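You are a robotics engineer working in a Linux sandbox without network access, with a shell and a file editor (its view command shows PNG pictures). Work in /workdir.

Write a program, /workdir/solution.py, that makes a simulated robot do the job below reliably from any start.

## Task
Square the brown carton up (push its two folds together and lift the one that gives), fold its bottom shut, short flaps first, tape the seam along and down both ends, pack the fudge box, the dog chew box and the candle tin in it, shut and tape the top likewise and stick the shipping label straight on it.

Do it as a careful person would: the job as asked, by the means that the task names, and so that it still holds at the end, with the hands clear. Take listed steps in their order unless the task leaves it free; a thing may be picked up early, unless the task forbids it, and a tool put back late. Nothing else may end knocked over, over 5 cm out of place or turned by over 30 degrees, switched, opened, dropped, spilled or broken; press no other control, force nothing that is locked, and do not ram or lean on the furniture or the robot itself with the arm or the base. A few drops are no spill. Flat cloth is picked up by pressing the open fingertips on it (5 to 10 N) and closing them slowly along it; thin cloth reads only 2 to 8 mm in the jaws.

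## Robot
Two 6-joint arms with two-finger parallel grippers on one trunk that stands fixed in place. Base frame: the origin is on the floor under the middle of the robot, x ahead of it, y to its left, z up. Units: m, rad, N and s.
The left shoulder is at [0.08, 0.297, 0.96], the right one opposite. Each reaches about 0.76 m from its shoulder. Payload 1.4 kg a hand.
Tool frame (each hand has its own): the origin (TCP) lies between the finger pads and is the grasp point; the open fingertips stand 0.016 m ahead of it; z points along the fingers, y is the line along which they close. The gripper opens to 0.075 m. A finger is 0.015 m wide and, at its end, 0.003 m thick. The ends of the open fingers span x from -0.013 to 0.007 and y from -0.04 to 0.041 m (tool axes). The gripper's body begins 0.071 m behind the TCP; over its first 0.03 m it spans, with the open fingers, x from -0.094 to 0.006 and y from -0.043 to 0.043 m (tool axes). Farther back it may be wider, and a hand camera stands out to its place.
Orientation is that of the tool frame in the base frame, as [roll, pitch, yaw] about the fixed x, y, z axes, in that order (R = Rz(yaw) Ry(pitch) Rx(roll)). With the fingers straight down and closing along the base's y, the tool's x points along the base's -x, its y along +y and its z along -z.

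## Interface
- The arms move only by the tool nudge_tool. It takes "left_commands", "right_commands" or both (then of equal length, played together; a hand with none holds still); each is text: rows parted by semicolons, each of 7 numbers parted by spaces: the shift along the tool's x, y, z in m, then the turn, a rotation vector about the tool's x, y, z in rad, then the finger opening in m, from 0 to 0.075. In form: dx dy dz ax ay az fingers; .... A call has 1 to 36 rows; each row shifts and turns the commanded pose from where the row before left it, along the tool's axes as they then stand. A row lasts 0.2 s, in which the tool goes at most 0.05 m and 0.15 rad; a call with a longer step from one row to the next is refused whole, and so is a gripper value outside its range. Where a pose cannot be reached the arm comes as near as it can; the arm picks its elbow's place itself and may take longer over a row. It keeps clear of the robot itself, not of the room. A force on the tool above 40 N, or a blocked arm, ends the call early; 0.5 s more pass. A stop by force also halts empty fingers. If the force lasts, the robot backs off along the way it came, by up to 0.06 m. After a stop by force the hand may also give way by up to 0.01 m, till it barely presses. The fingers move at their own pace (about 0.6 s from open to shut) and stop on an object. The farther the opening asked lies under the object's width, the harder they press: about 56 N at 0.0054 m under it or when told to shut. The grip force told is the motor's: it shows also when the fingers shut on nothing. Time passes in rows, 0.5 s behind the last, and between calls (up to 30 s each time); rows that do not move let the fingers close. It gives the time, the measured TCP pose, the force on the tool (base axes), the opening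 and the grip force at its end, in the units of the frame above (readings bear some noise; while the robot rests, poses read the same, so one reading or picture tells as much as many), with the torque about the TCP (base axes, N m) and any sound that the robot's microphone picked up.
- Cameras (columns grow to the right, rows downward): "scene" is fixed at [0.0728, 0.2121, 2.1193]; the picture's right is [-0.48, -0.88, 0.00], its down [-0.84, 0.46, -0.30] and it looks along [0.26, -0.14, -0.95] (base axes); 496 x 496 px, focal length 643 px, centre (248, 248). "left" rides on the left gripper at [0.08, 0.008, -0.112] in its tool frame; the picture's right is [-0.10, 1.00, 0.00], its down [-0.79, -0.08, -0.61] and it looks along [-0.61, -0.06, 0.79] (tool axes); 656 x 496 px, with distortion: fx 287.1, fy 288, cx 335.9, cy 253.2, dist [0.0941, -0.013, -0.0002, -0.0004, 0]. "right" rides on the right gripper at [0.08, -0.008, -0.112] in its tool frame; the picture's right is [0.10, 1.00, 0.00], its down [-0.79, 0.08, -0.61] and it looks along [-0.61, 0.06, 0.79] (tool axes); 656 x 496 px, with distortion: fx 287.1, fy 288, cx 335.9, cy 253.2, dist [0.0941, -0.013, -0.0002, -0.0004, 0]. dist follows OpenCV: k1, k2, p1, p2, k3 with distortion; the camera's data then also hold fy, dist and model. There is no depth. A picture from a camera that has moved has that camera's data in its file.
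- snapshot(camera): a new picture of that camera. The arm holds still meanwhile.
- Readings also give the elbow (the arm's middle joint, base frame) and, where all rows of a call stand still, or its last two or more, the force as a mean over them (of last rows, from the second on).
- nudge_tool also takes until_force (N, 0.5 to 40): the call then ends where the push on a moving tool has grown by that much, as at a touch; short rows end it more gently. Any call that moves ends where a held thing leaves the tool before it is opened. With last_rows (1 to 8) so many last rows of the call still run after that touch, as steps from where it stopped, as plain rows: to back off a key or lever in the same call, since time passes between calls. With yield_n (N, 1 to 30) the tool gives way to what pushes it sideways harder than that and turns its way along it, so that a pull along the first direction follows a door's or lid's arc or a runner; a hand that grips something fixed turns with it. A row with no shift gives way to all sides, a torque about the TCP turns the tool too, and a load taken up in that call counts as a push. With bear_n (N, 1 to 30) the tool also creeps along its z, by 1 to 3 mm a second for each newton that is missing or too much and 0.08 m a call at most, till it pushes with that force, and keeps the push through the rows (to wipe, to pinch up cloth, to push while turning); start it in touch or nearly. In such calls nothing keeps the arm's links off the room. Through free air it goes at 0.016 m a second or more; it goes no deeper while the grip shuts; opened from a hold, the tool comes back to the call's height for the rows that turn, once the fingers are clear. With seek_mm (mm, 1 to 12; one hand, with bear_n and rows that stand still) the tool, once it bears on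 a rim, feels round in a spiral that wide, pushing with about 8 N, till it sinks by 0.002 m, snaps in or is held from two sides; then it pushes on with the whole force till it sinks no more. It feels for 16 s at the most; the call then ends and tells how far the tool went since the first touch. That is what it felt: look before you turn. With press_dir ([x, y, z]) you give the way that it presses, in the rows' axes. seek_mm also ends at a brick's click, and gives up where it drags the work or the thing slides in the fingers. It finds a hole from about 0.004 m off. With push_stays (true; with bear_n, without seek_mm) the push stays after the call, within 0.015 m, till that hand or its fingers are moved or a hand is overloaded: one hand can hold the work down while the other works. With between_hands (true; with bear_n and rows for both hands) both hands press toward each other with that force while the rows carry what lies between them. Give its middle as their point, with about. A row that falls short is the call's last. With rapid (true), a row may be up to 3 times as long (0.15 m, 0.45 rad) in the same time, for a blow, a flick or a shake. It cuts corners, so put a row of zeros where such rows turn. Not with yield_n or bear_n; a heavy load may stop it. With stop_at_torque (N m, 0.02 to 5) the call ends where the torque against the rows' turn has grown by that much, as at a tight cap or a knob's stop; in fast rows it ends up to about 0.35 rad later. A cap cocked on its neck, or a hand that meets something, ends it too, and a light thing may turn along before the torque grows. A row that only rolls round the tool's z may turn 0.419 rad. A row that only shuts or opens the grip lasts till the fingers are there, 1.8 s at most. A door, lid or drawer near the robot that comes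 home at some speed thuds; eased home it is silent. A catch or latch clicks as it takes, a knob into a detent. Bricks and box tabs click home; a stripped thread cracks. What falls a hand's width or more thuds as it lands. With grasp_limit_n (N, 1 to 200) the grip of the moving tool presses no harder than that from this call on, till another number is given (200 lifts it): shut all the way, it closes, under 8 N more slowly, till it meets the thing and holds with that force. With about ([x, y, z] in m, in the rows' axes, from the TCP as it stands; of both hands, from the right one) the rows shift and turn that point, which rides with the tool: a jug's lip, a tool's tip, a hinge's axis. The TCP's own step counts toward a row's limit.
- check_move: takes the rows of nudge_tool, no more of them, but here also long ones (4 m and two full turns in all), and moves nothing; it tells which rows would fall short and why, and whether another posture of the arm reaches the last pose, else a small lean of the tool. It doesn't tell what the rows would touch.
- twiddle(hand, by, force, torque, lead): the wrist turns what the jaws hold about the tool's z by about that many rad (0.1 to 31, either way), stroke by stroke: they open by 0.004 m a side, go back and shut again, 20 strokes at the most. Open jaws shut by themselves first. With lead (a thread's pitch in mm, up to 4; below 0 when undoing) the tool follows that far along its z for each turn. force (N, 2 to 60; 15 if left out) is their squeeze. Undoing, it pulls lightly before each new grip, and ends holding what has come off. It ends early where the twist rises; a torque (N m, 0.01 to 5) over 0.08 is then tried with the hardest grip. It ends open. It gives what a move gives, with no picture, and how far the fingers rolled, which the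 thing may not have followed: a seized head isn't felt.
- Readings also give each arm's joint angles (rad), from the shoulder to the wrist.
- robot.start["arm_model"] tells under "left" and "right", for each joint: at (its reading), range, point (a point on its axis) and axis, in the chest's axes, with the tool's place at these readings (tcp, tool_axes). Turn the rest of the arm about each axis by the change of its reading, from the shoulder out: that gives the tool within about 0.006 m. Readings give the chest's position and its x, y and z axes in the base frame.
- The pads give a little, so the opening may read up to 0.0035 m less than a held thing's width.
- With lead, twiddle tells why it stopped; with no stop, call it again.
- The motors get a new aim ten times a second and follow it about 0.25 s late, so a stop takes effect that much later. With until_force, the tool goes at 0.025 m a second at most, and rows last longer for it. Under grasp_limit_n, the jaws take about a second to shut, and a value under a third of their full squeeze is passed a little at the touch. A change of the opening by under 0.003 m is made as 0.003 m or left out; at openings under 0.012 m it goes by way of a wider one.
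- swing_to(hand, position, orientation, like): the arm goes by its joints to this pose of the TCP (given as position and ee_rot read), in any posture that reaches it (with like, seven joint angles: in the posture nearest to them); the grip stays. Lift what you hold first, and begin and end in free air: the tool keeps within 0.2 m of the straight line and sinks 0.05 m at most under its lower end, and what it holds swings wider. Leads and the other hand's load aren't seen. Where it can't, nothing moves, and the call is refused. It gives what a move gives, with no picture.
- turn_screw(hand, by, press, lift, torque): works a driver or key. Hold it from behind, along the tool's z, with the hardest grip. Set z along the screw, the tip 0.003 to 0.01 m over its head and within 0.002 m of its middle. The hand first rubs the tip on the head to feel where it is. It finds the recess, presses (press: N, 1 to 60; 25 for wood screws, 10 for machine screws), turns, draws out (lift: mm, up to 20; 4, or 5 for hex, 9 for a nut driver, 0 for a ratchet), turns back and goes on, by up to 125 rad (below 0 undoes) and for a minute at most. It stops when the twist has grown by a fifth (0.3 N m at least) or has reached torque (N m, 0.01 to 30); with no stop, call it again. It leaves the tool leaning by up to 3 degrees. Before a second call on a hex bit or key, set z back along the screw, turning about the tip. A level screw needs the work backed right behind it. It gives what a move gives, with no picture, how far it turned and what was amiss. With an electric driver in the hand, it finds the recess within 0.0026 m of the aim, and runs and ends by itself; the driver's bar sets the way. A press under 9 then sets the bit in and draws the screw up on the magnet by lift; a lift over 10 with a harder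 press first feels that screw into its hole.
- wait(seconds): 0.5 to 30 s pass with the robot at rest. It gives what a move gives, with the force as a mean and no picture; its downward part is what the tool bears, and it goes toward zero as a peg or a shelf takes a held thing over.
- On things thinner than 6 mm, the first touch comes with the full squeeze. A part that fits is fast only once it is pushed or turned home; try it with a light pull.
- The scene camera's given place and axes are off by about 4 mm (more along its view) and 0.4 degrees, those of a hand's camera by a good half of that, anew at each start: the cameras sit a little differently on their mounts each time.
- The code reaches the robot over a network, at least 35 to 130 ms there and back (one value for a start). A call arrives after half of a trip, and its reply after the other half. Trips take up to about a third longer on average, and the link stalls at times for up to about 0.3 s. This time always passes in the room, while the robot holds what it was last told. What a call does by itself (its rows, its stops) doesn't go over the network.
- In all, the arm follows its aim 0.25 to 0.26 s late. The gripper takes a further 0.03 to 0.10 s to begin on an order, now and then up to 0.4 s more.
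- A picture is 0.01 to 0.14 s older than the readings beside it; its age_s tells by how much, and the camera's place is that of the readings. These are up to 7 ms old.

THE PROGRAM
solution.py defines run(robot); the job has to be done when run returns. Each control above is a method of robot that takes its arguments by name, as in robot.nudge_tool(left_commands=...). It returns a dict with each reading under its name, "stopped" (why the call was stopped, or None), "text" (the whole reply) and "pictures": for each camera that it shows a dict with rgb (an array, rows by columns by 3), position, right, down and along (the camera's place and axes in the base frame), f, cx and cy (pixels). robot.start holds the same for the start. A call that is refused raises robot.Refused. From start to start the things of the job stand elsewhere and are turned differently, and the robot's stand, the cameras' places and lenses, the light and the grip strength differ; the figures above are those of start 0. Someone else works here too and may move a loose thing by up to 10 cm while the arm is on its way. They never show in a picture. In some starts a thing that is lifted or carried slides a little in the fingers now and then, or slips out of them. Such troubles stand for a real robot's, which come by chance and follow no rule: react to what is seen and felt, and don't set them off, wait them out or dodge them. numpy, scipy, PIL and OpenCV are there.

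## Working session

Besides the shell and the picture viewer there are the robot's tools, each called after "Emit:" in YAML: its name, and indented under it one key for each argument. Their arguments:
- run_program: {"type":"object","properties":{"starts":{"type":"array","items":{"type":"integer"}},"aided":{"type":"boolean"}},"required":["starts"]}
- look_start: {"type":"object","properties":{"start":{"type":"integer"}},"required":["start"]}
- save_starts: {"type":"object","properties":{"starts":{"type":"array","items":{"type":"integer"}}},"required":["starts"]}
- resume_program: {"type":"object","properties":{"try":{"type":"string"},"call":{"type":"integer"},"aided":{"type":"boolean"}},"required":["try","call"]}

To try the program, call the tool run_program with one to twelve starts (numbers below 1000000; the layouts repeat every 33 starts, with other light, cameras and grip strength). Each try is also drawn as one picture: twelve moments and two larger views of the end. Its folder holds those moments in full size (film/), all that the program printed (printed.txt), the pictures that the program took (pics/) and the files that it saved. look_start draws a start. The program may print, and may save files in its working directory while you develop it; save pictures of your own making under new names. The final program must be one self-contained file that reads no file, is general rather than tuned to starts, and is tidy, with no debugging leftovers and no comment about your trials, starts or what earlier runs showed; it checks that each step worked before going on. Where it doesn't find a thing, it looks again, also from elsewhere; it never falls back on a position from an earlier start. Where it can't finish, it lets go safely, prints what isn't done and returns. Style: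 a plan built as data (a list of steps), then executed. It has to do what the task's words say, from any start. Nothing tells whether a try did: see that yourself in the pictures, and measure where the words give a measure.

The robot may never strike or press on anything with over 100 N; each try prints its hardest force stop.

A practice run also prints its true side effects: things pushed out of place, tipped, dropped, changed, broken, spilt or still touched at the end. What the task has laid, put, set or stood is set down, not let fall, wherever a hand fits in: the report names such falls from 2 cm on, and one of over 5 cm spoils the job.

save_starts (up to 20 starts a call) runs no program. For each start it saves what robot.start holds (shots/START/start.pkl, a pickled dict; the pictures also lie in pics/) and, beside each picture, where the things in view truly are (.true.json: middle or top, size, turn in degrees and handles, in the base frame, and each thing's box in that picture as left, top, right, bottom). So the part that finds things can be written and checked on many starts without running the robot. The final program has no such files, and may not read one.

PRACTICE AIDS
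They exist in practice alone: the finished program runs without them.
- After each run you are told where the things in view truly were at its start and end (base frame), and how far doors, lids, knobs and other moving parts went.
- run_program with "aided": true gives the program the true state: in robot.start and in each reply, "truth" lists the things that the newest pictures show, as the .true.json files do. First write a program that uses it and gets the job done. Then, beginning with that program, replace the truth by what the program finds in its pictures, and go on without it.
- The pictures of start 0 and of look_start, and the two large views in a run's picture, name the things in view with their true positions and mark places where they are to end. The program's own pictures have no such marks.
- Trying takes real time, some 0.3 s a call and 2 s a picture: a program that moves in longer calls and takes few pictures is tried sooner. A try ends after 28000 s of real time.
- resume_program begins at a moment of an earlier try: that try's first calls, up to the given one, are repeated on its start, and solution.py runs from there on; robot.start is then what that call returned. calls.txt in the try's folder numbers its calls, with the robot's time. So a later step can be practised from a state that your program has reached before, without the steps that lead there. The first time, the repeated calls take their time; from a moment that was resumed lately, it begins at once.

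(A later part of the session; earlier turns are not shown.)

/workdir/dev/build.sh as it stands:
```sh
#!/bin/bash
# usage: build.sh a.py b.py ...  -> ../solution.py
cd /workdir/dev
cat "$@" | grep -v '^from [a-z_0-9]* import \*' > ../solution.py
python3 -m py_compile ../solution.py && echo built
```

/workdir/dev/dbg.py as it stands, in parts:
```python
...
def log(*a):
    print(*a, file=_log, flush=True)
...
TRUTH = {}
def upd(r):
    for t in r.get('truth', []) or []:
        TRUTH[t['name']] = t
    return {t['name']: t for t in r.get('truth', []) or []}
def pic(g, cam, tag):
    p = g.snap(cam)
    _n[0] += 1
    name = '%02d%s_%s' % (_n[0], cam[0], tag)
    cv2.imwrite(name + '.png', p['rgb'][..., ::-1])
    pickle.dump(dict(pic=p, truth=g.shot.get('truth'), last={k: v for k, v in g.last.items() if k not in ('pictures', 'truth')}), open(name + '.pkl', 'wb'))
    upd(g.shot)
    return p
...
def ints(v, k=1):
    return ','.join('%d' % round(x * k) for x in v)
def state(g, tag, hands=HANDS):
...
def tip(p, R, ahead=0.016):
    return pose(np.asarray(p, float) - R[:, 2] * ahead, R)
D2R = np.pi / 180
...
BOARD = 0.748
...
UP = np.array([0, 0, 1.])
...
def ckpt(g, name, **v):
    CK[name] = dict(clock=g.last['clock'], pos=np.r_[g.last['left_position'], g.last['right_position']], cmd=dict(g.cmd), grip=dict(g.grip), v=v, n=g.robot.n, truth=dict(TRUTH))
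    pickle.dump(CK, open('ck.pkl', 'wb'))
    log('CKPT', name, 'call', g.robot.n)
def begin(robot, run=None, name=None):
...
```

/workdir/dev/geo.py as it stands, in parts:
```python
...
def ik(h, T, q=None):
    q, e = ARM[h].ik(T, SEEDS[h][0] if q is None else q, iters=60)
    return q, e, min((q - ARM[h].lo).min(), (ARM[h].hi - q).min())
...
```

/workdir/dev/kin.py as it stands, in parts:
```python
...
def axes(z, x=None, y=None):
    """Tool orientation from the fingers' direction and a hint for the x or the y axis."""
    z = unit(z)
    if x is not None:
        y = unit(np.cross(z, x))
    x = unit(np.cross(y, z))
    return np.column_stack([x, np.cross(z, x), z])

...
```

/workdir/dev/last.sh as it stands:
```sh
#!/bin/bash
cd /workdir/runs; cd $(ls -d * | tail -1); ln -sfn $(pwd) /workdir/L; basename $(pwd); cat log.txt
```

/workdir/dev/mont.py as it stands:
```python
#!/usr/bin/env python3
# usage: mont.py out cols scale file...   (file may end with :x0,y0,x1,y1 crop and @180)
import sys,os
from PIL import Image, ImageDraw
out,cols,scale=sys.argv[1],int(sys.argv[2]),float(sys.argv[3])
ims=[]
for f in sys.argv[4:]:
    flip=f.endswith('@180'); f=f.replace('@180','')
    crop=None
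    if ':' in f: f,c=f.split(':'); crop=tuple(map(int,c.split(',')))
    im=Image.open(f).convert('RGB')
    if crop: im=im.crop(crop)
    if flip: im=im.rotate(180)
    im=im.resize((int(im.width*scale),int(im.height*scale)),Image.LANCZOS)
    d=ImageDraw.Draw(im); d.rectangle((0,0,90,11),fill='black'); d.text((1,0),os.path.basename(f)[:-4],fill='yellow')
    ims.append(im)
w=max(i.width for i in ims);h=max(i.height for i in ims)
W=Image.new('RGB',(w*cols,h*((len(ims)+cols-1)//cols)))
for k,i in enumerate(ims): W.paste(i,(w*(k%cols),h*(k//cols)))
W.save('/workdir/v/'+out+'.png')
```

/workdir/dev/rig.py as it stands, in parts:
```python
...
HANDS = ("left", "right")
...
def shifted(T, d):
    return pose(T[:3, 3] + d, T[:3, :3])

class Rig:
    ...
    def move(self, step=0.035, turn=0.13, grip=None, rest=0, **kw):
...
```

Emit:
resume_program:
  try: "013_start11"
  call: 14
  aided: true

```text
start 11: the program ran to its end; ended at 54 s after 12 calls; force stops 0; side effects: parcel gun is still touched; picture: runs/015_start11/film.png
truly, at the start (base frame, m): brown carton middle [0.425, -0.005, 0.75], turned -90.0 degrees; fudge box middle [0.31, 0.24, 0.766], turned -86.0 degrees; brown carton inside top [0.38, -0.005, 0.836], turned -90.0 degrees; dog chew box middle [0.418, 0.236, 0.768], turned -146.0 degrees; candle tin middle [0.315, -0.355, 0.768], turned -90.0 degrees; shipping label middle [0.545, 0.26, 0.823], turned -90.0 degrees; brown carton left bottom flap middle [0.335, 0.03, 0.757], turned to 0.0 degrees (shut 90.0, open 0.0); brown carton back bottom flap middle [0.331, -0.175, 0.76], turned to 0.0 degrees (shut 90.0, open 0.0); brown carton front bottom flap middle [0.331, -0.005, 0.75], turned to 0.0 degrees (shut 90.0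, open 0.0); brown carton left wall middle [0.425, 0.03, 0.757], turned to 2.0 degrees (shut 90.0, open 0.0); label feeder middle [0.571, 0.26, 0.785], turned -90.0 degrees; brown carton right bottom flap middle [0.335, -0.21, 0.753], turned to -0.0 degrees (shut 90.0, open 0.0); brown carton back wall middle [0.425, -0.175, 0.76], turned to 178.0 degrees (shut 90.0, open 0.0); brown carton left top flap middle [0.515, 0.03, 0.757], turned to 0.0 degrees (shut 90.0, open 0.0); grey packing board middle [0.45, -0.09, 0.744], turned -90.0 degrees; brown carton right wall middle [0.425, -0.21, 0.753], turned to 2.0 degrees (shut 90.0, open 0.0)
truly, at the end (base frame, m): fudge box middle [0.31, 0.24, 0.766], turned -86.0 degrees; brown carton inside top [0.38, -0.005, 0.836], turned -90.0 degrees; dog chew box middle [0.418, 0.236, 0.768], turned -146.0 degrees; candle tin middle [0.315, -0.355, 0.768], turned -90.0 degrees; shipping label middle [0.545, 0.26, 0.823], turned -90.0 degrees; red tape gun middle [0.412, -0.174, 0.975], turned -167.0 degrees; grey packing board middle [0.45, -0.09, 0.744], turned -90.0 degrees; brown carton left wall middle [0.425, 0.03, 0.757], turned to 2.0 degrees (shut 90.0, open 0.0); brown carton left top flap middle [0.515, 0.03, 0.757], turned to 0.0 degrees (shut 90.0, open 0.0); brown carton back wall middle [0.425, -0.175, 0.76], turned to 178.0 degrees (shut 90.0, open 0.0); brown carton back top flap middle [0.519, -0.175, 0.76], turned to 0.0 degrees (shut 90.0, open 0.0); brown carton front bottom flap middle [0.331, -0.005, 0.75], turned to 0.0 degrees (shut 90.0, open 0.0); brown carton right wall middle [0.425, -0.21, 0.753], turned to 2.0 degrees (shut 90.0, open 0.0); brown carton right top flap middle [0.515, -0.21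, 0.753], turned to 0.0 degrees (shut 90.0, open 0.0); brown carton left bottom flap middle [0.335, 0.03, 0.757], turned to 0.0 degrees (shut 90.0, open 0.0); brown carton back bottom flap middle [0.331, -0.175, 0.76], turned to 0.0 degrees (shut 90.0, open 0.0)
truly, parts that move: brown carton left bottom flap turns from 90 (shut) to 0 (open) degrees: 0 at the start, 0 to 0 on the way, 0 at the end; brown carton back bottom flap turns from 90 (shut) to 0 (open) degrees: 0 at the start, 0 to 0 on the way, 0 at the end; brown carton front bottom flap turns from 90 (shut) to 0 (open) degrees: 0 at the start, 0 to 0 on the way, 0 at the end; brown carton left wall turns from 90 (shut) to 0 (open) degrees: 2 at the start, 2 to 2 on the way, 2 at the end; brown carton right bottom flap turns from 90 (shut) to 0 (open) degrees: -0 at the start, -0 to -0 on the way, -0 at the end; brown carton back wall turns from 90 (shut) to 0 (open) degrees: 178 at the start, 178 to 178 on the way, 178 at the end; brown carton left top flap turns from 90 (shut) to 0 (open) degrees: 0 at the start, 0 to 0 on the way, 0 at the end; brown carton right wall turns from 90 (shut) to 0 (open) degrees: 2 at the start, 2 to 2 on the way, 2 at the end
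```

```bash
cd /workdir; dev/last.sh | cut -c1-700; python3 dev/mont.py a 2 0.9 L/01s*.png L/02l*.png L/03s*.png L/04l*.png
```

```text
015_start11
resumed 30.8 30.8 0,0,0,0,0,0
  !unreach left 483,-114,858 0.045 [ 0.59  1.24  0.53  1.29  0.64 -1.53]
press roller 433,-248,768 th-1 t37 C[425,-5,754 y-90 t2] G[431,-296,910 y97 t90] L[545,260,823 y-90 t0] Fu[310,240,766 y-86 t0] Do[418,236,768 y-146 t0] Ti[315,-355,768 y-90 t0] fb=0 lb=0 bt=0 ft=0 lt=0 W=2 |r 432,-280,962 e3,-1,13 r1,-1,0 F0,0,2 w21.7
y-0.23 roller 438,-230,769 th-1 t39 G[433,-280,911 y62 t91] |r 434,-262,963 e6,-3,15 r1,-2,0 F-2,-2,2 w21.7
y-0.20 roller 439,-201,771 th-1 t40 G[434,-251,911 y53 t91] |r 434,-233,964 e6,-4,16 r1,-2,0 F-1,-2,1 w21.7
lifted roller 392,-188,831 th1 t43 C[425,-5,750 y-90 t0] G[407,-233,971 y-172 t83] |r 415,-214,1025 e-14,-5,-24 r-1,6,0 F-1,-1,-6 w21.7
press roller 418,-176,769 th-26 t48 G[421,-279,876 y96 t88] bb=0 rt=0 |r 425,-288,931 e-3,1,3 r1,2,0 F0,0,1 w21.7
drag roller 423,-136,771 th-27 t50 G[425,-242,877 y95 t88] |r 429,-249,932 e0,0,4 r2,1,0 F2,-1,0 w21.7
lifted roller 399,-129,834 th1 t54 G[412,-174,975 y-167 t84] |r 419,-154,1028 e-10,-5,-21 r-1,5,1 F-2,-1,-5 w21.7
['stopped', 'text', 'clock', 'left_position', 'left_ee_rot', 'left_contact_force', 'left_mean force', 'left_moment', 'left_width', 'left_gripper_force', 'left_joint angles', 'left_elbow', 'right_position', 'right_ee_rot', 'right_contact_force', 'right_mean force', 'right_moment', 'right_width', 'right_gripper_force', 'right_joint angles', 'right_elbow', "right joints allow a turn about the tool's z of", 'chest position', 'chest axes', 'truth', 'pictures'] clock: 53.8
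left_position: [0.4634, -0.0691, 0.8732]
left_ee_rot: [-2.962, 0.836, 1.389]
left_contact_force: [0.4, 0.2, 0.9]
left_mean force: [-0.55, 0.29, 0.58]
left_moment: [-0.02, -0.01, 0.04]
left_width: 0.075
left_gripper_force: 0.1
left_joint angles: [0.564, 1.3, 0.0, 0.278, 1.405, 0.731, -1.199]
left_elbow: [0.2919, 0.153, 1.03]
right_position: [0.4187, -0.1539, 1.0283]
right_ee_rot: [3.14, 0.964, -3.121]
right_contact_force: [-0.5, -1.7, -5.2]
right_mean force: [-1.87, -1.43, -5.46]
right_moment: [0.1, -0.06, 0.02]
right_width: 0.0217
right_gripper_force: 54.0
right_joint angles: [0.525, -0.166, 0.0, 2.037, 0.37, 1.977, 0.305]
right_elbow: [0.039, -0.3119, 1.22]
right joints allow a turn about the tool's z of: [1.745, -2.443]
chest position: [-0.0001, 0.0, 0.9601]
chest axes: [[1.0, 0.0, -0.0001], [0.0, 1.0, 0.0], [0.0001, 0.0, 1.0]]
```

View /workdir/v/a.png

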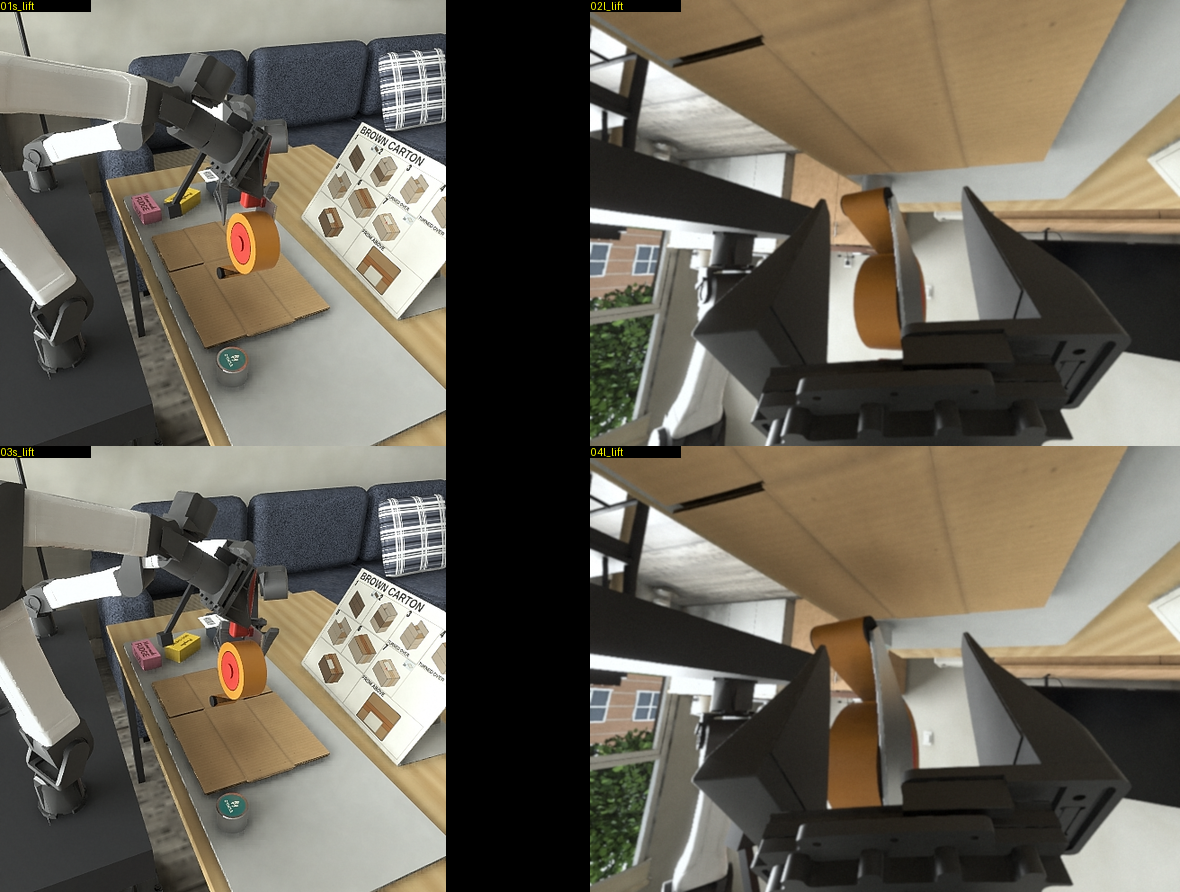

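```bash
cd /workdir/dev
cat > e6.py <<'E'
from dbg import *
def run(robot):
    g,v=begin(robot,'011','held'); u=v['u']; up=UP; fw=np.cross(up,u)
    def RRf(th): return axes(-u*np.sin(th*D2R)-up*np.cos(th*D2R),x=[-1,0,0])
    g.move(left=shifted(g.cmd['left'],-u*0.08+up*0.1))
    def hook(a,push=0.0,dz=0.0):
        c=np.array(TRUTH['brown carton']['centre']); c[2]=BOARD
        f=c+u*0.12+0.17*(u*np.cos(a*D2R)+up*np.sin(a*D2R))+up*0.006
        return tip(f-u*(0.017+push)+up*(dz-0.005),RRf(20+max(0,a-90)*.3))
    a0=100
    for top in (125,135,145):
        g.move(right=[hook(a,0.004,-0.008) for a in np.linspace(a0,top,6)],step=0.015,rest=2); state(g,'top%d'%top,['right'])
        g.move(right=[hook(a,-0.006,0.012) for a in np.linspace(top,65,8)],step=0.015,rest=2); state(g,'back',['right'])
        a0=TRUTH['brown carton right wall']['now']
    g.move(right=shifted(g.cmd['right'],u*0.05+up*0.05)); state(g,'off',[])
    ckpt(g,'bent',u=u)
    pic(g,'scene','end')
E
./build.sh kin.py rig.py dbg.py e6.py
```

```text
built
```

Emit:
resume_program:
  try: "011_start11"
  call: 9
  aided: true

```text
start 11: the program ran to its end; ended at 52 s after 9 calls; force stops 0; side effects: parcel back is still touched; picture: runs/016_start11/film.png
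truly, at the start (base frame, m): brown carton middle [0.425, -0.005, 0.75], turned -90.0 degrees; fudge box middle [0.31, 0.24, 0.766], turned -86.0 degrees; brown carton inside top [0.38, -0.005, 0.836], turned -90.0 degrees; dog chew box middle [0.418, 0.236, 0.768], turned -146.0 degrees; candle tin middle [0.315, -0.355, 0.768], turned -90.0 degrees; shipping label middle [0.545, 0.26, 0.823], turned -90.0 degrees; brown carton left bottom flap middle [0.335, 0.03, 0.757], turned to 0.0 degrees (shut 90.0, open 0.0); brown carton back bottom flap middle [0.331, -0.175, 0.76], turned to 0.0 degrees (shut 90.0, open 0.0); brown carton front bottom flap middle [0.331, -0.005, 0.75], turned to 0.0 degrees (shut 90.0, open 0.0); brown carton left wall middle [0.425, 0.03, 0.757], turned to 2.0 degrees (shut 90.0, open 0.0); label feeder middle [0.571, 0.26, 0.785], turned -90.0 degrees; brown carton right bottom flap middle [0.335, -0.21, 0.753], turned to -0.0 degrees (shut 90.0, open 0.0); brown carton back wall middle [0.425, -0.175, 0.76], turned to 178.0 degrees (shut 90.0, open 0.0); brown carton left top flap middle [0.515, 0.03, 0.757], turned to 0.0 degrees (shut 90.0, open 0.0); grey packing board middle [0.45, -0.09, 0.744], turned -90.0 degrees; brown carton right wall middle [0.425, -0.21, 0.753], turned to 2.0 degrees (shut 90.0, open 0.0)
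truly, at the end (base frame, m): brown carton middle [0.384, 0.053, 0.75], turned -101.0 degrees; fudge box middle [0.317, 0.271, 0.766], turned -94.0 degrees; brown carton inside top [0.34, 0.061, 0.836], turned -101.0 degrees; dog chew box middle [0.423, 0.256, 0.768], turned -155.0 degrees; candle tin middle [0.315, -0.355, 0.768], turned -90.0 degrees; shipping label middle [0.545, 0.26, 0.823], turned -90.0 degrees; brown carton left wall middle [0.412, 0.203, 0.83], turned to 111.2 degrees (shut 90.0, open 0.0); brown carton back wall middle [0.395, 0.114, 0.912], turned to 68.9 degrees (shut 90.0, open 0.0); brown carton left bottom flap middle [0.323, 0.219, 0.831], turned to 1.4 degrees (shut 90.0, open 0.0); brown carton left top flap middle [0.5, 0.186, 0.831], turned to 1.3 degrees (shut 90.0, open 0.0); brown carton back bottom flap middle [0.303, 0.131, 0.912], turned to -0.6 degrees (shut 90.0, open 0.0); brown carton back top flap middle [0.488, 0.096, 0.913], turned to -1.3 degrees (shut 90.0, open 0.0); brown carton right top flap middle [0.456, -0.053, 0.831], turned to -0.0 degrees (shut 90.0, open 0.0); brown carton right wall middle [0.367, -0.036, 0.832], turned to 111.2 degrees (shut 90.0, open 0.0); label feeder middle [0.571, 0.26, 0.785], turned -90.0 degrees; brown carton right bottom flap middle [0.279, -0.02, 0.831], turned to -0.0 degrees (shut 90.0, open 0.0)
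truly, parts that move: brown carton left bottom flap turns from 90 (shut) to 0 (open) degrees: 0 at the start, 0 to 2.9 on the way, 1.4 at the end; brown carton back bottom flap turns from 90 (shut) to 0 (open) degrees: 0 at the start, -0.6 to 0.1 on the way, -0.6 at the end; brown carton front bottom flap turns from 90 (shut) to 0 (open) degrees: 0 at the start, 0 to 0.7 on the way, 0.7 at the end; brown carton left wall turns from 90 (shut) to 0 (open) degrees: 2 at the start, 2 to 135 on the way, 111.2 at the end; brown carton right bottom flap turns from 90 (shut) to 0 (open) degrees: -0 at the start, -0 to -0 on the way, -0 at the end; brown carton back wall turns from 90 (shut) to 0 (open) degrees: 178 at the start, 45 to 178 on the way, 68.9 at the end; brown carton left top flap turns from 90 (shut) to 0 (open) degrees: 0 at the start, 0 to 13.8 on the way, 1.3 at the end; brown carton right wall turns from 90 (shut) to 0 (open) degrees: 2 at the start, 2 to 135 on the way, 111.2 at the end
```

```bash
cd /workdir; dev/last.sh | cut -c1-400
```

```text
016_start11
resumed 23.5 23.5 0,0,0,0,0,0
top125 t27 C[421,-8,750 y-89 t0] L[545,260,823 y-90 t0] Fu[310,240,766 y-86 t0] Do[418,236,768 y-146 t0] Ti[315,-355,768 y-90 t0] bb=0 lb=0 rb=0 bt=0 lt=0 rt=0 W=128 |r 423,-27,898 e2,-2,4 r0,-1,0 F0,-1,2 w30.0
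back t32 C[418,8,750 y-90 t0] W=60 |r 421,-194,928 e0,0,-2 r0,0,0 F2,0,0 w30.0
top135 t36 C[420,21,763 y-89 t6] Fu[310,246,766 y-87 t0] Do[419,244,768 y-150 t0] lb=1 bt=-1 ft=0 lt=1 W=135 |r 423,4,896 e5,-16,21 r0,0,-2 F0,-8,9 w30.0
back t40 C[416,32,750 y-89 t0] W=74 |r 420,-164,928 e-1,1,-2 r0,0,0 F2,0,1 w30.0
top145 t45 C[399,41,752 y-96 t1] Fu[313,255,766 y-89 t0] Do[420,247,768 y-151 t0] bb=-1 lb=3 bt=-9 lt=14 W=135 |r 418,33,886 e2,-30,34 r-3,2,-2 F-4,-14,15 w30.2
back t51 C[384,53,750 y-101 t0] Fu[317,271,766 y-94 t0] Do[423,256,768 y-155 t0] lb=1 bt=-1 lt=1 W=111 |r 400,-144,927 e1,1,-3 r0,0,0 F2,1,1 w30.0
off t52
CKPT bent call 17
```

```bash
cd /workdir/dev
cat > t2.py <<'E'
from geo import *
def hand(h,c,beta,gam,cam):
    s=1 if h=='left' else -1
    b=beta*D2R; g=gam*D2R
    perp=np.array([np.cos(b),0,-np.sin(b)])
    z=np.array([0,-s,0])*np.cos(g)+perp*np.sin(g)
    x=cam*(np.array([0,-s,0])*np.sin(g)-perp*np.cos(g))
    return tip(c+np.array([0,s*.12,0]),axes(z,x=x))
SE=[np.array([a,.8,1.7,b,c,d]) for a in (0,) for b in (0,.9,-.9) for c in (.6,2.5) for d in (-1.5,0,1.5)]
def best(h,T):
    b=(-9,None)
    for s in SE:
        q,e,m=ik(h,T,s)
        if e<.001 and m>b[0]: b=(m,q)
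        if b[0]>.05: break
    return b
if __name__=='__main__':
 for cam in (1,-1):
  for gam in (25,35,45):
   for cx,z in ((.45,.85),(.45,.92),(.40,.92)):
      s=''
      for h in HANDS:
        s+=' %s '%h[0]+''.join('.' if m<0 else str(min(9,int(m*10))) for m in [best(h,hand(h,np.array([cx,-.08,z]),beta,gam,cam))[0] for beta in range(-40,170,10)])
      print('cam%2d'%cam,'gam',gam,'%.2f %.2f'%(cx,z),s)
E
python3 t2.py; echo "                           beta=-40..160"
```

```text
cam 1 gam 25 0.45 0.85  l .....023221100000010. r .....11223334421.....
cam 1 gam 25 0.45 0.92  l ....023322110000001.. r ....01122333421......
cam 1 gam 25 0.40 0.92  l .....132211000...000. r .....11222334320.....
cam 1 gam 35 0.45 0.85  l ......132211111111... r .....13344455531.....
cam 1 gam 35 0.45 0.92  l ....02332211111110... r ....03334445531......
cam 1 gam 35 0.40 0.92  l .....03221110000010.. r .....33344455421.....
cam 1 gam 45 0.45 0.85  l ......132211111110... r ......3566677641.....
cam 1 gam 45 0.45 0.92  l .....133221111111.... r .....2556667641......
cam 1 gam 45 0.40 0.92  l .....0322111100110... r .....13456676420.....
cam-1 gam 25 0.45 0.85  l ......0256655443320.. r ......2211111220.....
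cam-1 gam 25 0.45 0.92  l .....1356665544331... r .....2221111120......
cam-1 gam 25 0.40 0.92  l ......2345665543321.. r .....2211001111......
cam-1 gam 35 0.45 0.85  l ......03568776553.... r ......2433333330.....
cam-1 gam 35 0.45 0.92  l .....145678776541.... r .....1343333330......
cam-1 gam 35 0.40 0.92  l .....0234578766531... r .....0123333331......
cam-1 gam 45 0.45 0.85  l ......14578988740.... r ......1344444430.....
cam-1 gam 45 0.45 0.92  l .....14568998741..... r .....0244444431......
cam-1 gam 45 0.40 0.92  l .....033567998631.... r ......0234444420.....
                           beta=-40..160
```

```bash
cd /workdir/dev; cat > e7.py <<'E'
from dbg import *
def hand(h,c,beta,gam=35,half=.12):
    s=1 if h=='left' else -1; cam=-s
    b=beta*D2R; g=gam*D2R
    perp=np.array([np.cos(b),0,-np.sin(b)])
    z=np.array([0,-s,0])*np.cos(g)+perp*np.sin(g)
    x=cam*(np.array([0,-s,0])*np.sin(g)-perp*np.cos(g))
    return tip(np.array(c)+np.array([0,s*half,0]),axes(z,x=x))
def walls():
    log('   ',' '.join(n.split()[2][0]+':'+ints(t['centre'],1000) for n,t in upd(G.last).items() if n.endswith(' wall') or n=='brown carton x'))
def run(robot):
    global G
    g,v=begin(robot,'010','sq'); G=g; u=v['u']; up=UP; fw=np.cross(up,u); c=v['c']
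    def RRf(th): return axes(-u*np.sin(th*D2R)-up*np.cos(th*D2R),x=[-1,0,0])
    d=np.array([.45,-.10,BOARD])-c
    g.move(left=shifted(g.cmd['left'],d),right=shifted(g.cmd['right'],d),step=.01); state(g,'shift'); c=c+d
    F=c-u*0.12
    def at(a,D): return tip(F+D*(u*np.cos(a*D2R)+up*np.sin(a*D2R))-up*0.002,RRf(15-a*0.4))
    g.move(right=[at(31,0.31),at(25,0.34),at(19,0.37),at(14,0.39),at(16,0.42)],step=0.015); state(g,'rel',[])
    W=TRUTH['brown carton right wall']['now']
    def hook(a,push=0.0,dz=0.0):
        c=np.array(TRUTH['brown carton']['centre']); c[2]=BOARD
        f=c+u*0.12+0.17*(u*np.cos(a*D2R)+up*np.sin(a*D2R))+up*0.006
        return tip(f-u*(0.017+push)+up*(dz-0.005),RRf(20+max(0,a-90)*.3))
    g.move(right=[shifted(g.cmd['right'],up*0.05),hook(W,-0.015,0.03),hook(W,-0.015,0)],grip=dict(right=.03))
    g.move(right=[hook(a,0.012,-0.002) for a in np.linspace(W,86,8)],step=0.015); state(g,'hooked',['right'])
    g.move(right=hook(90,0.008,-0.025),step=0.01); state(g,'pressed',['right'])
    g.move(left=shifted(g.cmd['left'],-u*0.11+up*0.14)); state(g,'left off',['right'])
    ckpt(g,'held',u=u)
    g.move(right=[hook(a,0.004,-0.02+(a-100)/35*.012) for a in np.linspace(100,133,6)],step=0.015,rest=2); state(g,'top',['right'])
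    g.move(right=[hook(a,-0.008,0.014) for a in np.linspace(133,65,8)],step=0.015); state(g,'back',['right'])
    W=TRUTH['brown carton right wall']['now']*D2R
    c=np.array(TRUTH['brown carton']['centre'])+.085*(u*np.cos(W)+up*np.sin(W))
    g.move(right=shifted(g.cmd['right'],u*0.05+up*0.03))
    g.move(**{h:[hand(h,c+up*.06,20,half=.18),hand(h,c,20,half=.15)] for h in HANDS},grip=dict(left=.075,right=.075)); state(g,'pre'); walls()
    ckpt(g,'pre',c=c)
    g.move(**{h:hand(h,c,20,half=.09) for h in HANDS},step=.01,rest=2); state(g,'squeeze'); walls()
    pic(g,'scene','sq')
    c2=np.array([.45,-.08,.925])
    g.move(**{h:hand(h,c2,20,half=.09) for h in HANDS},step=.015); state(g,'lift'); walls()
    g.move(**{h:[hand(h,c2,b,half=.09) for b in range(30,111,10)] for h in HANDS},turn=.09,rest=2); state(g,'turn'); walls()
    pic(g,'scene','turn')
    c3=np.array([.45,-.08,.88])
    g.move(**{h:hand(h,c3,110,half=.09) for h in HANDS},step=.01,rest=2); state(g,'down'); walls()
    g.move(**{h:hand(h,c3,110,half=.15) for h in HANDS},step=.01,rest=2); state(g,'open'); walls()
    ckpt(g,'stood')
    pic(g,'scene','end')
E
./build.sh kin.py rig.py dbg.py e7.py
```

```text
built
```

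Emit:
resume_program:
  try: "010_start11"
  call: 4
  aided: true

```text
start 11: the program ran to its end; ended at 52 s after 18 calls; force stops 1, the hardest at 40 N; side effects: none; picture: runs/017_start11/film.png
truly, at the start (base frame, m): brown carton middle [0.425, -0.005, 0.75], turned -90.0 degrees; fudge box middle [0.31, 0.24, 0.766], turned -86.0 degrees; brown carton inside top [0.38, -0.005, 0.836], turned -90.0 degrees; dog chew box middle [0.418, 0.236, 0.768], turned -146.0 degrees; candle tin middle [0.315, -0.355, 0.768], turned -90.0 degrees; shipping label middle [0.545, 0.26, 0.823], turned -90.0 degrees; brown carton left bottom flap middle [0.335, 0.03, 0.757], turned to 0.0 degrees (shut 90.0, open 0.0); brown carton back bottom flap middle [0.331, -0.175, 0.76], turned to 0.0 degrees (shut 90.0, open 0.0); brown carton front bottom flap middle [0.331, -0.005, 0.75], turned to 0.0 degrees (shut 90.0, open 0.0); brown carton left wall middle [0.425, 0.03, 0.757], turned to 2.0 degrees (shut 90.0, open 0.0); label feeder middle [0.571, 0.26, 0.785], turned -90.0 degrees; brown carton right bottom flap middle [0.335, -0.21, 0.753], turned to -0.0 degrees (shut 90.0, open 0.0); brown carton back wall middle [0.425, -0.175, 0.76], turned to 178.0 degrees (shut 90.0, open 0.0); brown carton left top flap middle [0.515, 0.03, 0.757], turned to 0.0 degrees (shut 90.0, open 0.0); grey packing board middle [0.45, -0.09, 0.744], turned -90.0 degrees; brown carton right wall middle [0.425, -0.21, 0.753], turned to 2.0 degrees (shut 90.0, open 0.0)
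truly, at the end (base frame, m): brown carton middle [0.431, 0.072, 0.75], turned -86.0 degrees; fudge box middle [0.31, 0.239, 0.766], turned -86.0 degrees; brown carton inside top [0.387, 0.069, 0.836], turned -86.0 degrees; dog chew box middle [0.418, 0.24, 0.768], turned -150.0 degrees; candle tin middle [0.315, -0.356, 0.768], turned -90.0 degrees; shipping label middle [0.545, 0.259, 0.823], turned -90.0 degrees; brown carton left wall middle [0.428, 0.127, 0.807], turned to 39.1 degrees (shut 90.0, open 0.0); brown carton left top flap middle [0.518, 0.133, 0.806], turned to 1.2 degrees (shut 90.0, open 0.0); brown carton left bottom flap middle [0.338, 0.121, 0.806], turned to 1.1 degrees (shut 90.0, open 0.0); brown carton back wall middle [0.44, -0.059, 0.861], turned to 140.9 degrees (shut 90.0, open 0.0); brown carton right wall middle [0.443, -0.115, 0.804], turned to 39.1 degrees (shut 90.0, open 0.0); brown carton front top flap middle [0.525, 0.078, 0.75], turned to 0.6 degrees (shut 90.0, open 0.0); brown carton back top flap middle [0.533, -0.053, 0.861], turned to 0.1 degrees (shut 90.0, open 0.0); brown carton right top flap middle [0.533, -0.109, 0.804], turned to -0.0 degrees (shut 90.0, open 0.0); brown carton right bottom flap middle [0.353, -0.12, 0.804], turned to -0.1 degrees (shut 90.0, open 0.0); brown carton front bottom flap middle [0.338, 0.066, 0.75], turned to 0.6 degrees (shut 90.0, open 0.0)
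truly, parts that move: brown carton left bottom flap turns from 90 (shut) to 0 (open) degrees: 0 at the start, 0 to 6.6 on the way, 1.1 at the end; brown carton back bottom flap turns from 90 (shut) to 0 (open) degrees: 0 at the start, 0 to 0.1 on the way, 0.1 at the end; brown carton front bottom flap turns from 90 (shut) to 0 (open) degrees: 0 at the start, 0 to 1 on the way, 0.6 at the end; brown carton left wall turns from 90 (shut) to 0 (open) degrees: 2 at the start, 2 to 134 on the way, 39.1 at the end; brown carton right bottom flap turns from 90 (shut) to 0 (open) degrees: -0 at the start, -0.1 to -0 on the way, -0.1 at the end; brown carton back wall turns from 90 (shut) to 0 (open) degrees: 178 at the start, 46 to 178 on the way, 140.9 at the end; brown carton left top flap turns from 90 (shut) to 0 (open) degrees: 0 at the start, 0 to 1.3 on the way, 1.2 at the end; brown carton right wall turns from 90 (shut) to 0 (open) degrees: 2 at the start, 2 to 134 on the way, 39.1 at the end
```

```bash
cd /workdir; dev/last.sh | cut -c1-400;  python3 dev/mont.py a 3 0.9 L/0*.png
```

```text
017_start11
resumed 11.6 11.6 0,0,0,0,0,0
shift t13 STOP(in row 5 (left hand): the force on the tool passed i) C[432,-31,750 y-91 t0] L[545,259,823 y-90 t0] Fu[310,239,766 y-86 t0] Do[418,235,768 y-146 t0] Ti[315,-356,768 y-90 t0] bb=0 lb=0 rb=0 bt=0 ft=0 lt=0 rt=0 W=93 |l 433,103,768 e0,0,0 r0,0,0 F0,0,-1 w0.0 |r 432,-151,922 e0,0,0 r0,0,0 F-2,-2,-1 w0.0
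rel t18 C[437,-30,750 y-88 t0] G[439,-467,777 y10 t0] fb=1 W=29
hooked t23 C[438,-28,751 y-88 t1] W=90 |r 433,-142,936 e-4,-3,4 r-1,-1,0 F-2,-2,0 w30.0
pressed t24 C[438,-28,752 y-88 t1] W=99 |r 434,-120,931 e-4,9,22 r3,-1,0 F-1,0,7 w30.5
left off t26 C[438,-28,750 y-88 t0] W=98 |r 434,-118,930 e-4,10,21 r3,-1,0 F-1,0,6 w30.2
CKPT held call 10
top t30 C[444,-15,754 y-88 t2] W=134 |r 440,-26,891 e2,-6,13 r0,0,-1 F0,-4,4 w30.0
back t33 C[444,0,750 y-88 t0] W=70 |r 444,-197,930 e0,6,-2 r1,0,0 F0,1,-1 w30.0
  !unreach left 435,134,833 0.024 [ 0.22  0.77  2.68 -1.54  0.82 -1.47]
pre t39 |l 436,142,844 e0,8,11 r0,1,0 F-1,0,2 w75.0 |r 434,-187,837 e-1,6,4 r1,0,0 F-1,-1,2 w74.7
    r:449,-152,831 l:441,92,832 b:446,-60,913
CKPT pre call 14
  !unreach left 435,74,833 0.016 [ 0.43  0.78  2.61 -1.54  1.02 -1.4 ]
squeeze t41 C[473,-16,750 y-86 t0] lb=7 W=88 |l 455,118,845 e19,44,12 r2,-1,9 F-3,13,5 w74.7 |r 462,-154,834 e27,-22,1 r-1,-2,-9 F1,-12,2 w74.7
    l:464,103,837 r:483,-140,837 b:474,-22,923
lift t44 C[450,-69,824 y-86 t35] lb=1 ft=1 W=54 |l 444,44,912 e2,20,-17 r3,4,3 F-1,3,-3 w75.0 |r 448,-186,923 e7,-3,-5 r1,0,-3 F2,-1,-3 w74.7
    r:452,-172,979 l:436,29,843 b:438,-74,997
turn t48 C[433,49,750 y-87 t0] W=61 |l 453,28,944 e0,5,10 r0,0,0 F-6,1,-1 w75.0 |r 453,-178,934 e0,5,0 r1,-1,0 F-3,1,0 w74.7
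    b:437,-32,903 r:441,-113,825 l:429,130,827
down t50 C[431,72,750 y-86 t0] Do[418,240,768 y-150 t0] lt=1 W=42 |l 456,27,904 e3,4,15 r0,0,0 F0,0,2 w75.0 |r 457,-178,894 e4,5,5 r1,-1,0 F0,-1,1 w74.7
    b:439,-53,869 r:443,-112,808 l:428,131,811
open t52 W=39 |l 454,86,896 e1,3,7 r-1,1,0 F-1,0,0 w75.0 |r 453,-235,888 e0,9,0 r1,-1,0 F-3,1,0 w74.7
    l:428,127,807 b:440,-59,861 r:443,-115,804
CKPT stood call 21
```

View /workdir/v/a.png

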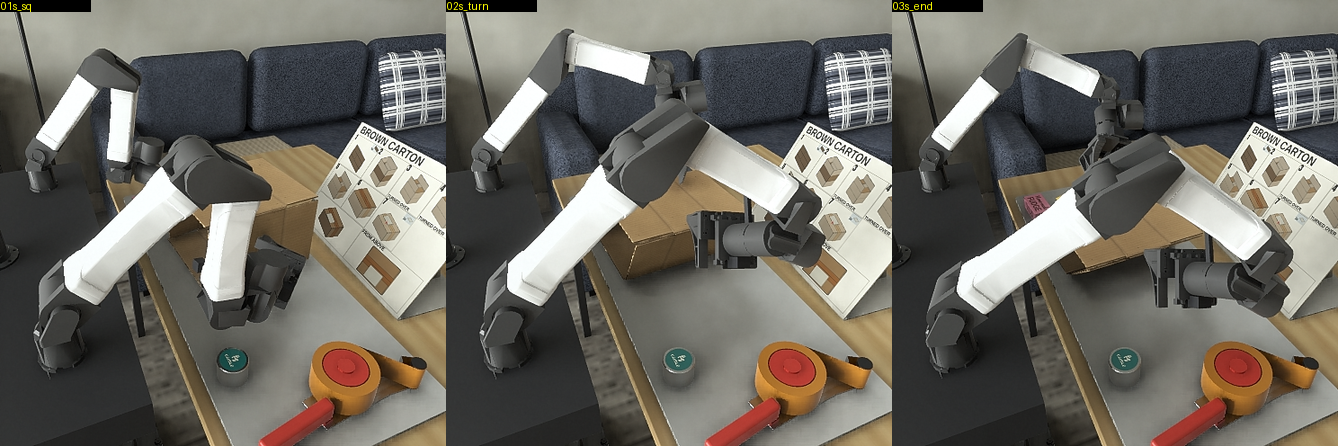

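```bash
cd /workdir/dev; python3 - <<'E'
s=open('e7.py').read()
s=s.replace("def hand(h,c,beta,gam=35,half=.12):\n    s=1 if h=='left' else -1; cam=-s","def hand(h,c,beta,half=.12):\n    s=1 if h=='left' else -1; cam=-s; gam=23 if s>0 else 28")
s=s.replace("    g.move(left=shifted(g.cmd['left'],d),","    g.move(left=shifted(g.cmd['left'],up*.014-u*.012),step=.01)\n    g.move(left=shifted(g.cmd['left'],d),")
s=s.replace("half=.09)","half=.10)").replace("[.45,-.10,BOARD]","[.45,-.11,BOARD]")
open('e7.py','w').write(s)
E
./build.sh kin.py rig.py dbg.py e7.py
```

```text
built
```

Emit:
resume_program:
  try: "010_start11"
  call: 4
  aided: true

```text
start 11: the program ran to its end; ended at 52 s after 19 calls; force stops 0; side effects: none; picture: runs/018_start11/film.png
truly, at the start (base frame, m): brown carton middle [0.425, -0.005, 0.75], turned -90.0 degrees; fudge box middle [0.31, 0.24, 0.766], turned -86.0 degrees; brown carton inside top [0.38, -0.005, 0.836], turned -90.0 degrees; dog chew box middle [0.418, 0.236, 0.768], turned -146.0 degrees; candle tin middle [0.315, -0.355, 0.768], turned -90.0 degrees; shipping label middle [0.545, 0.26, 0.823], turned -90.0 degrees; brown carton left bottom flap middle [0.335, 0.03, 0.757], turned to 0.0 degrees (shut 90.0, open 0.0); brown carton back bottom flap middle [0.331, -0.175, 0.76], turned to 0.0 degrees (shut 90.0, open 0.0); brown carton front bottom flap middle [0.331, -0.005, 0.75], turned to 0.0 degrees (shut 90.0, open 0.0); brown carton left wall middle [0.425, 0.03, 0.757], turned to 2.0 degrees (shut 90.0, open 0.0); label feeder middle [0.571, 0.26, 0.785], turned -90.0 degrees; brown carton right bottom flap middle [0.335, -0.21, 0.753], turned to -0.0 degrees (shut 90.0, open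 0.0); brown carton back wall middle [0.425, -0.175, 0.76], turned to 178.0 degrees (shut 90.0, open 0.0); brown carton left top flap middle [0.515, 0.03, 0.757], turned to 0.0 degrees (shut 90.0, open 0.0); grey packing board middle [0.45, -0.09, 0.744], turned -90.0 degrees; brown carton right wall middle [0.425, -0.21, 0.753], turned to 2.0 degrees (shut 90.0, open 0.0)
truly, at the end (base frame, m): brown carton middle [0.435, 0.048, 0.75], turned -85.0 degrees; fudge box middle [0.31, 0.24, 0.766], turned -86.0 degrees; brown carton inside top [0.391, 0.044, 0.836], turned -85.0 degrees; dog chew box middle [0.418, 0.236, 0.768], turned -146.0 degrees; candle tin middle [0.315, -0.355, 0.768], turned -90.0 degrees; shipping label middle [0.545, 0.26, 0.823], turned -90.0 degrees; brown carton left wall middle [0.431, 0.103, 0.806], turned to 38.6 degrees (shut 90.0, open 0.0); brown carton left top flap middle [0.52, 0.111, 0.806], turned to 0.0 degrees (shut 90.0, open 0.0); brown carton right wall middle [0.452, -0.139, 0.803], turned to 38.6 degrees (shut 90.0, open 0.0); brown carton left bottom flap middle [0.341, 0.094, 0.806], turned to 0.0 degrees (shut 90.0, open 0.0); brown carton right bottom flap middle [0.363, -0.147, 0.803], turned to -0.1 degrees (shut 90.0, open 0.0); brown carton back wall middle [0.447, -0.084, 0.86], turned to 141.4 degrees (shut 90.0, open 0.0); brown carton right top flap middle [0.542, -0.131, 0.803], turned to -0.0 degrees (shut 90.0, open 0.0); brown carton front top flap middle [0.529, 0.056, 0.751], turned to 1.0 degrees (shut 90.0, open 0.0); brown carton back bottom flap middle [0.354, -0.093, 0.859], turned to 0.2 degrees (shut 90.0, open 0.0); brown carton front bottom flap middle [0.342, 0.04, 0.75], turned to 0.5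 degrees (shut 90.0, open 0.0)
truly, parts that move: brown carton left bottom flap turns from 90 (shut) to 0 (open) degrees: 0 at the start, 0 to 0 on the way, 0 at the end; brown carton back bottom flap turns from 90 (shut) to 0 (open) degrees: 0 at the start, 0 to 0.2 on the way, 0.2 at the end; brown carton front bottom flap turns from 90 (shut) to 0 (open) degrees: 0 at the start, 0 to 0.6 on the way, 0.5 at the end; brown carton left wall turns from 90 (shut) to 0 (open) degrees: 2 at the start, 2 to 135 on the way, 38.6 at the end; brown carton right bottom flap turns from 90 (shut) to 0 (open) degrees: -0 at the start, -0.1 to -0 on the way, -0.1 at the end; brown carton back wall turns from 90 (shut) to 0 (open) degrees: 178 at the start, 45 to 178 on the way, 141.4 at the end; brown carton left top flap turns from 90 (shut) to 0 (open) degrees: 0 at the start, 0 to 0 on the way, 0 at the end; brown carton right wall turns from 90 (shut) to 0 (open) degrees: 2 at the start, 2 to 135 on the way, 38.6 at the end
```

```bash
cd /workdir; dev/last.sh | cut -c1-400;  python3 dev/mont.py a 3 0.9 L/0*.png
```

```text
018_start11
resumed 11.6 11.6 0,0,0,0,0,0
shift t15 C[443,-104,751 y-88 t0] L[545,260,823 y-90 t0] Fu[310,240,766 y-86 t0] Do[418,236,768 y-146 t0] Ti[315,-355,768 y-90 t0] bb=0 lb=0 rb=0 bt=0 lt=0 rt=0 W=92 |l 439,29,767 e-1,12,-5 r2,1,1 F-4,6,3 w0.0 |r 450,-222,922 e-1,-3,0 r-1,0,0 F-2,-1,-1 w0.0
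rel t19 C[443,-105,750 y-88 t0] G[439,-466,777 y10 t0] ft=0 W=32
hooked t25 C[445,-104,751 y-88 t1] W=89 |r 440,-221,935 e-3,-8,3 r-1,0,0 F-3,-2,2 w30.2
pressed t26 W=98 |r 440,-199,931 e-5,5,22 r3,0,0 F2,0,8 w30.7
left off t28 C[445,-104,750 y-88 t0] W=97 |r 440,-199,930 e-5,5,21 r3,0,0 F1,0,8 w30.5
CKPT held call 11
top t31 C[450,-101,753 y-88 t2] W=135 |r 445,-110,888 e0,-14,10 r-2,0,-1 F-1,-5,5 w30.0
back t35 C[454,-98,750 y-86 t0] W=126 |r 451,-286,936 e1,3,4 r0,-1,0 F3,-1,1 w30.0
  !unreach right 450,-339,962 0.012 [-0.22  0.76  0.89  1.54  1.23 -0.23]
  !unreach left 448,116,821 0.009 [ 0.16  0.88  2.51 -1.54  0.56 -1.47]
pre t40 C[455,38,750 y-88 t0] W=36 |l 456,120,839 e8,4,17 r0,-4,1 F1,0,4 w75.0 |r 450,-211,823 e3,2,1 r0,-2,0 F-4,-2,5 w74.7
    l:453,90,803 r:462,-153,800 b:460,-101,852
CKPT pre call 15
  !unreach left 448,66,821 0.015 [ 0.33  0.9   2.46 -1.54  0.72 -1.4 ]
squeeze t42 C[459,18,750 y-88 t0] W=35 |l 462,97,840 e14,31,18 r1,-4,2 F1,3,1 w74.7 |r 453,-179,823 e6,-17,2 r0,-2,-1 F0,-7,3 w74.7
    r:465,-173,799 l:458,70,802 b:464,-121,851
lift t44 C[461,-8,770 y-90 t10] fb=1 ft=1 W=50 |l 447,58,922 e3,24,-5 r1,1,0 F0,1,-3 w75.0 |r 443,-200,919 e0,-5,-9 r0,0,-1 F1,0,-2 w74.7
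    l:462,69,826 b:461,-93,921
turn t49 C[440,12,750 y-85 t0] fb=0 W=58 |l 453,54,934 e1,20,3 r1,0,-1 F-3,-1,0 w75.0 |r 454,-199,930 e1,-5,-2 r0,-1,0 F-3,1,0 w74.7
    l:433,89,825 b:447,-77,898
down t51 C[436,46,750 y-85 t0] W=39 |l 456,54,892 e4,19,6 r1,0,0 F1,0,1 w75.0 |r 456,-200,888 e3,-6,1 r0,-1,0 F-2,0,1 w74.7
    l:431,101,807 r:453,-140,804 b:448,-85,861
  !unreach right 453,-244,887 0.011 [-0.27  1.03  1.26  1.54  0.63  1.13]
open t52 C[435,48,750 y-85 t0] |l 454,105,889 e1,21,4 r1,0,0 F-5,-2,-1 w75.0 |r 453,-238,884 e1,6,-3 r0,-1,0 F-3,1,1 w74.7
    l:431,103,806 r:452,-139,803 b:447,-84,860
CKPT stood call 22
```

View /workdir/v/a.png

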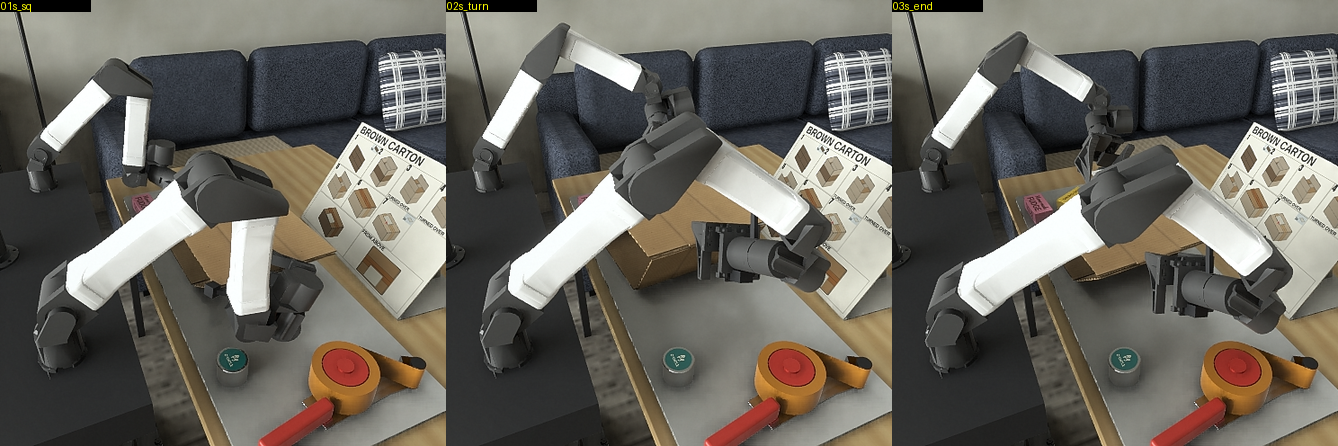

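```bash
cd /workdir/dev; python3 - <<'E'
s=open('e7.py').read()
a=s.index("    g,v=begin"); b=s.index("    ckpt(g,'held'")
s=s[:a]+"""    g,v=begin(robot,'018','held'); G=g; u=v['u']; up=UP; fw=np.cross(up,u)
    def RRf(th): return axes(-u*np.sin(th*D2R)-up*np.cos(th*D2R),x=[-1,0,0])
    def hook(a,push=0.0,dz=0.0):
        c=np.array(TRUTH['brown carton']['centre']); c[2]=BOARD
        f=c+u*0.12+0.17*(u*np.cos(a*D2R)+up*np.sin(a*D2R))+up*0.006
        return tip(f-u*(0.017+push)+up*(dz-0.005),RRf(20+max(0,a-90)*.3))
    g.move(left=shifted(g.cmd['left'],-u*.08+up*.04))
"""+s[b:].replace("    ckpt(g,'held',u=u)\n","")
open('e7.py','w').write(s)
E
./build.sh kin.py rig.py dbg.py e7.py
```

```text
built
```

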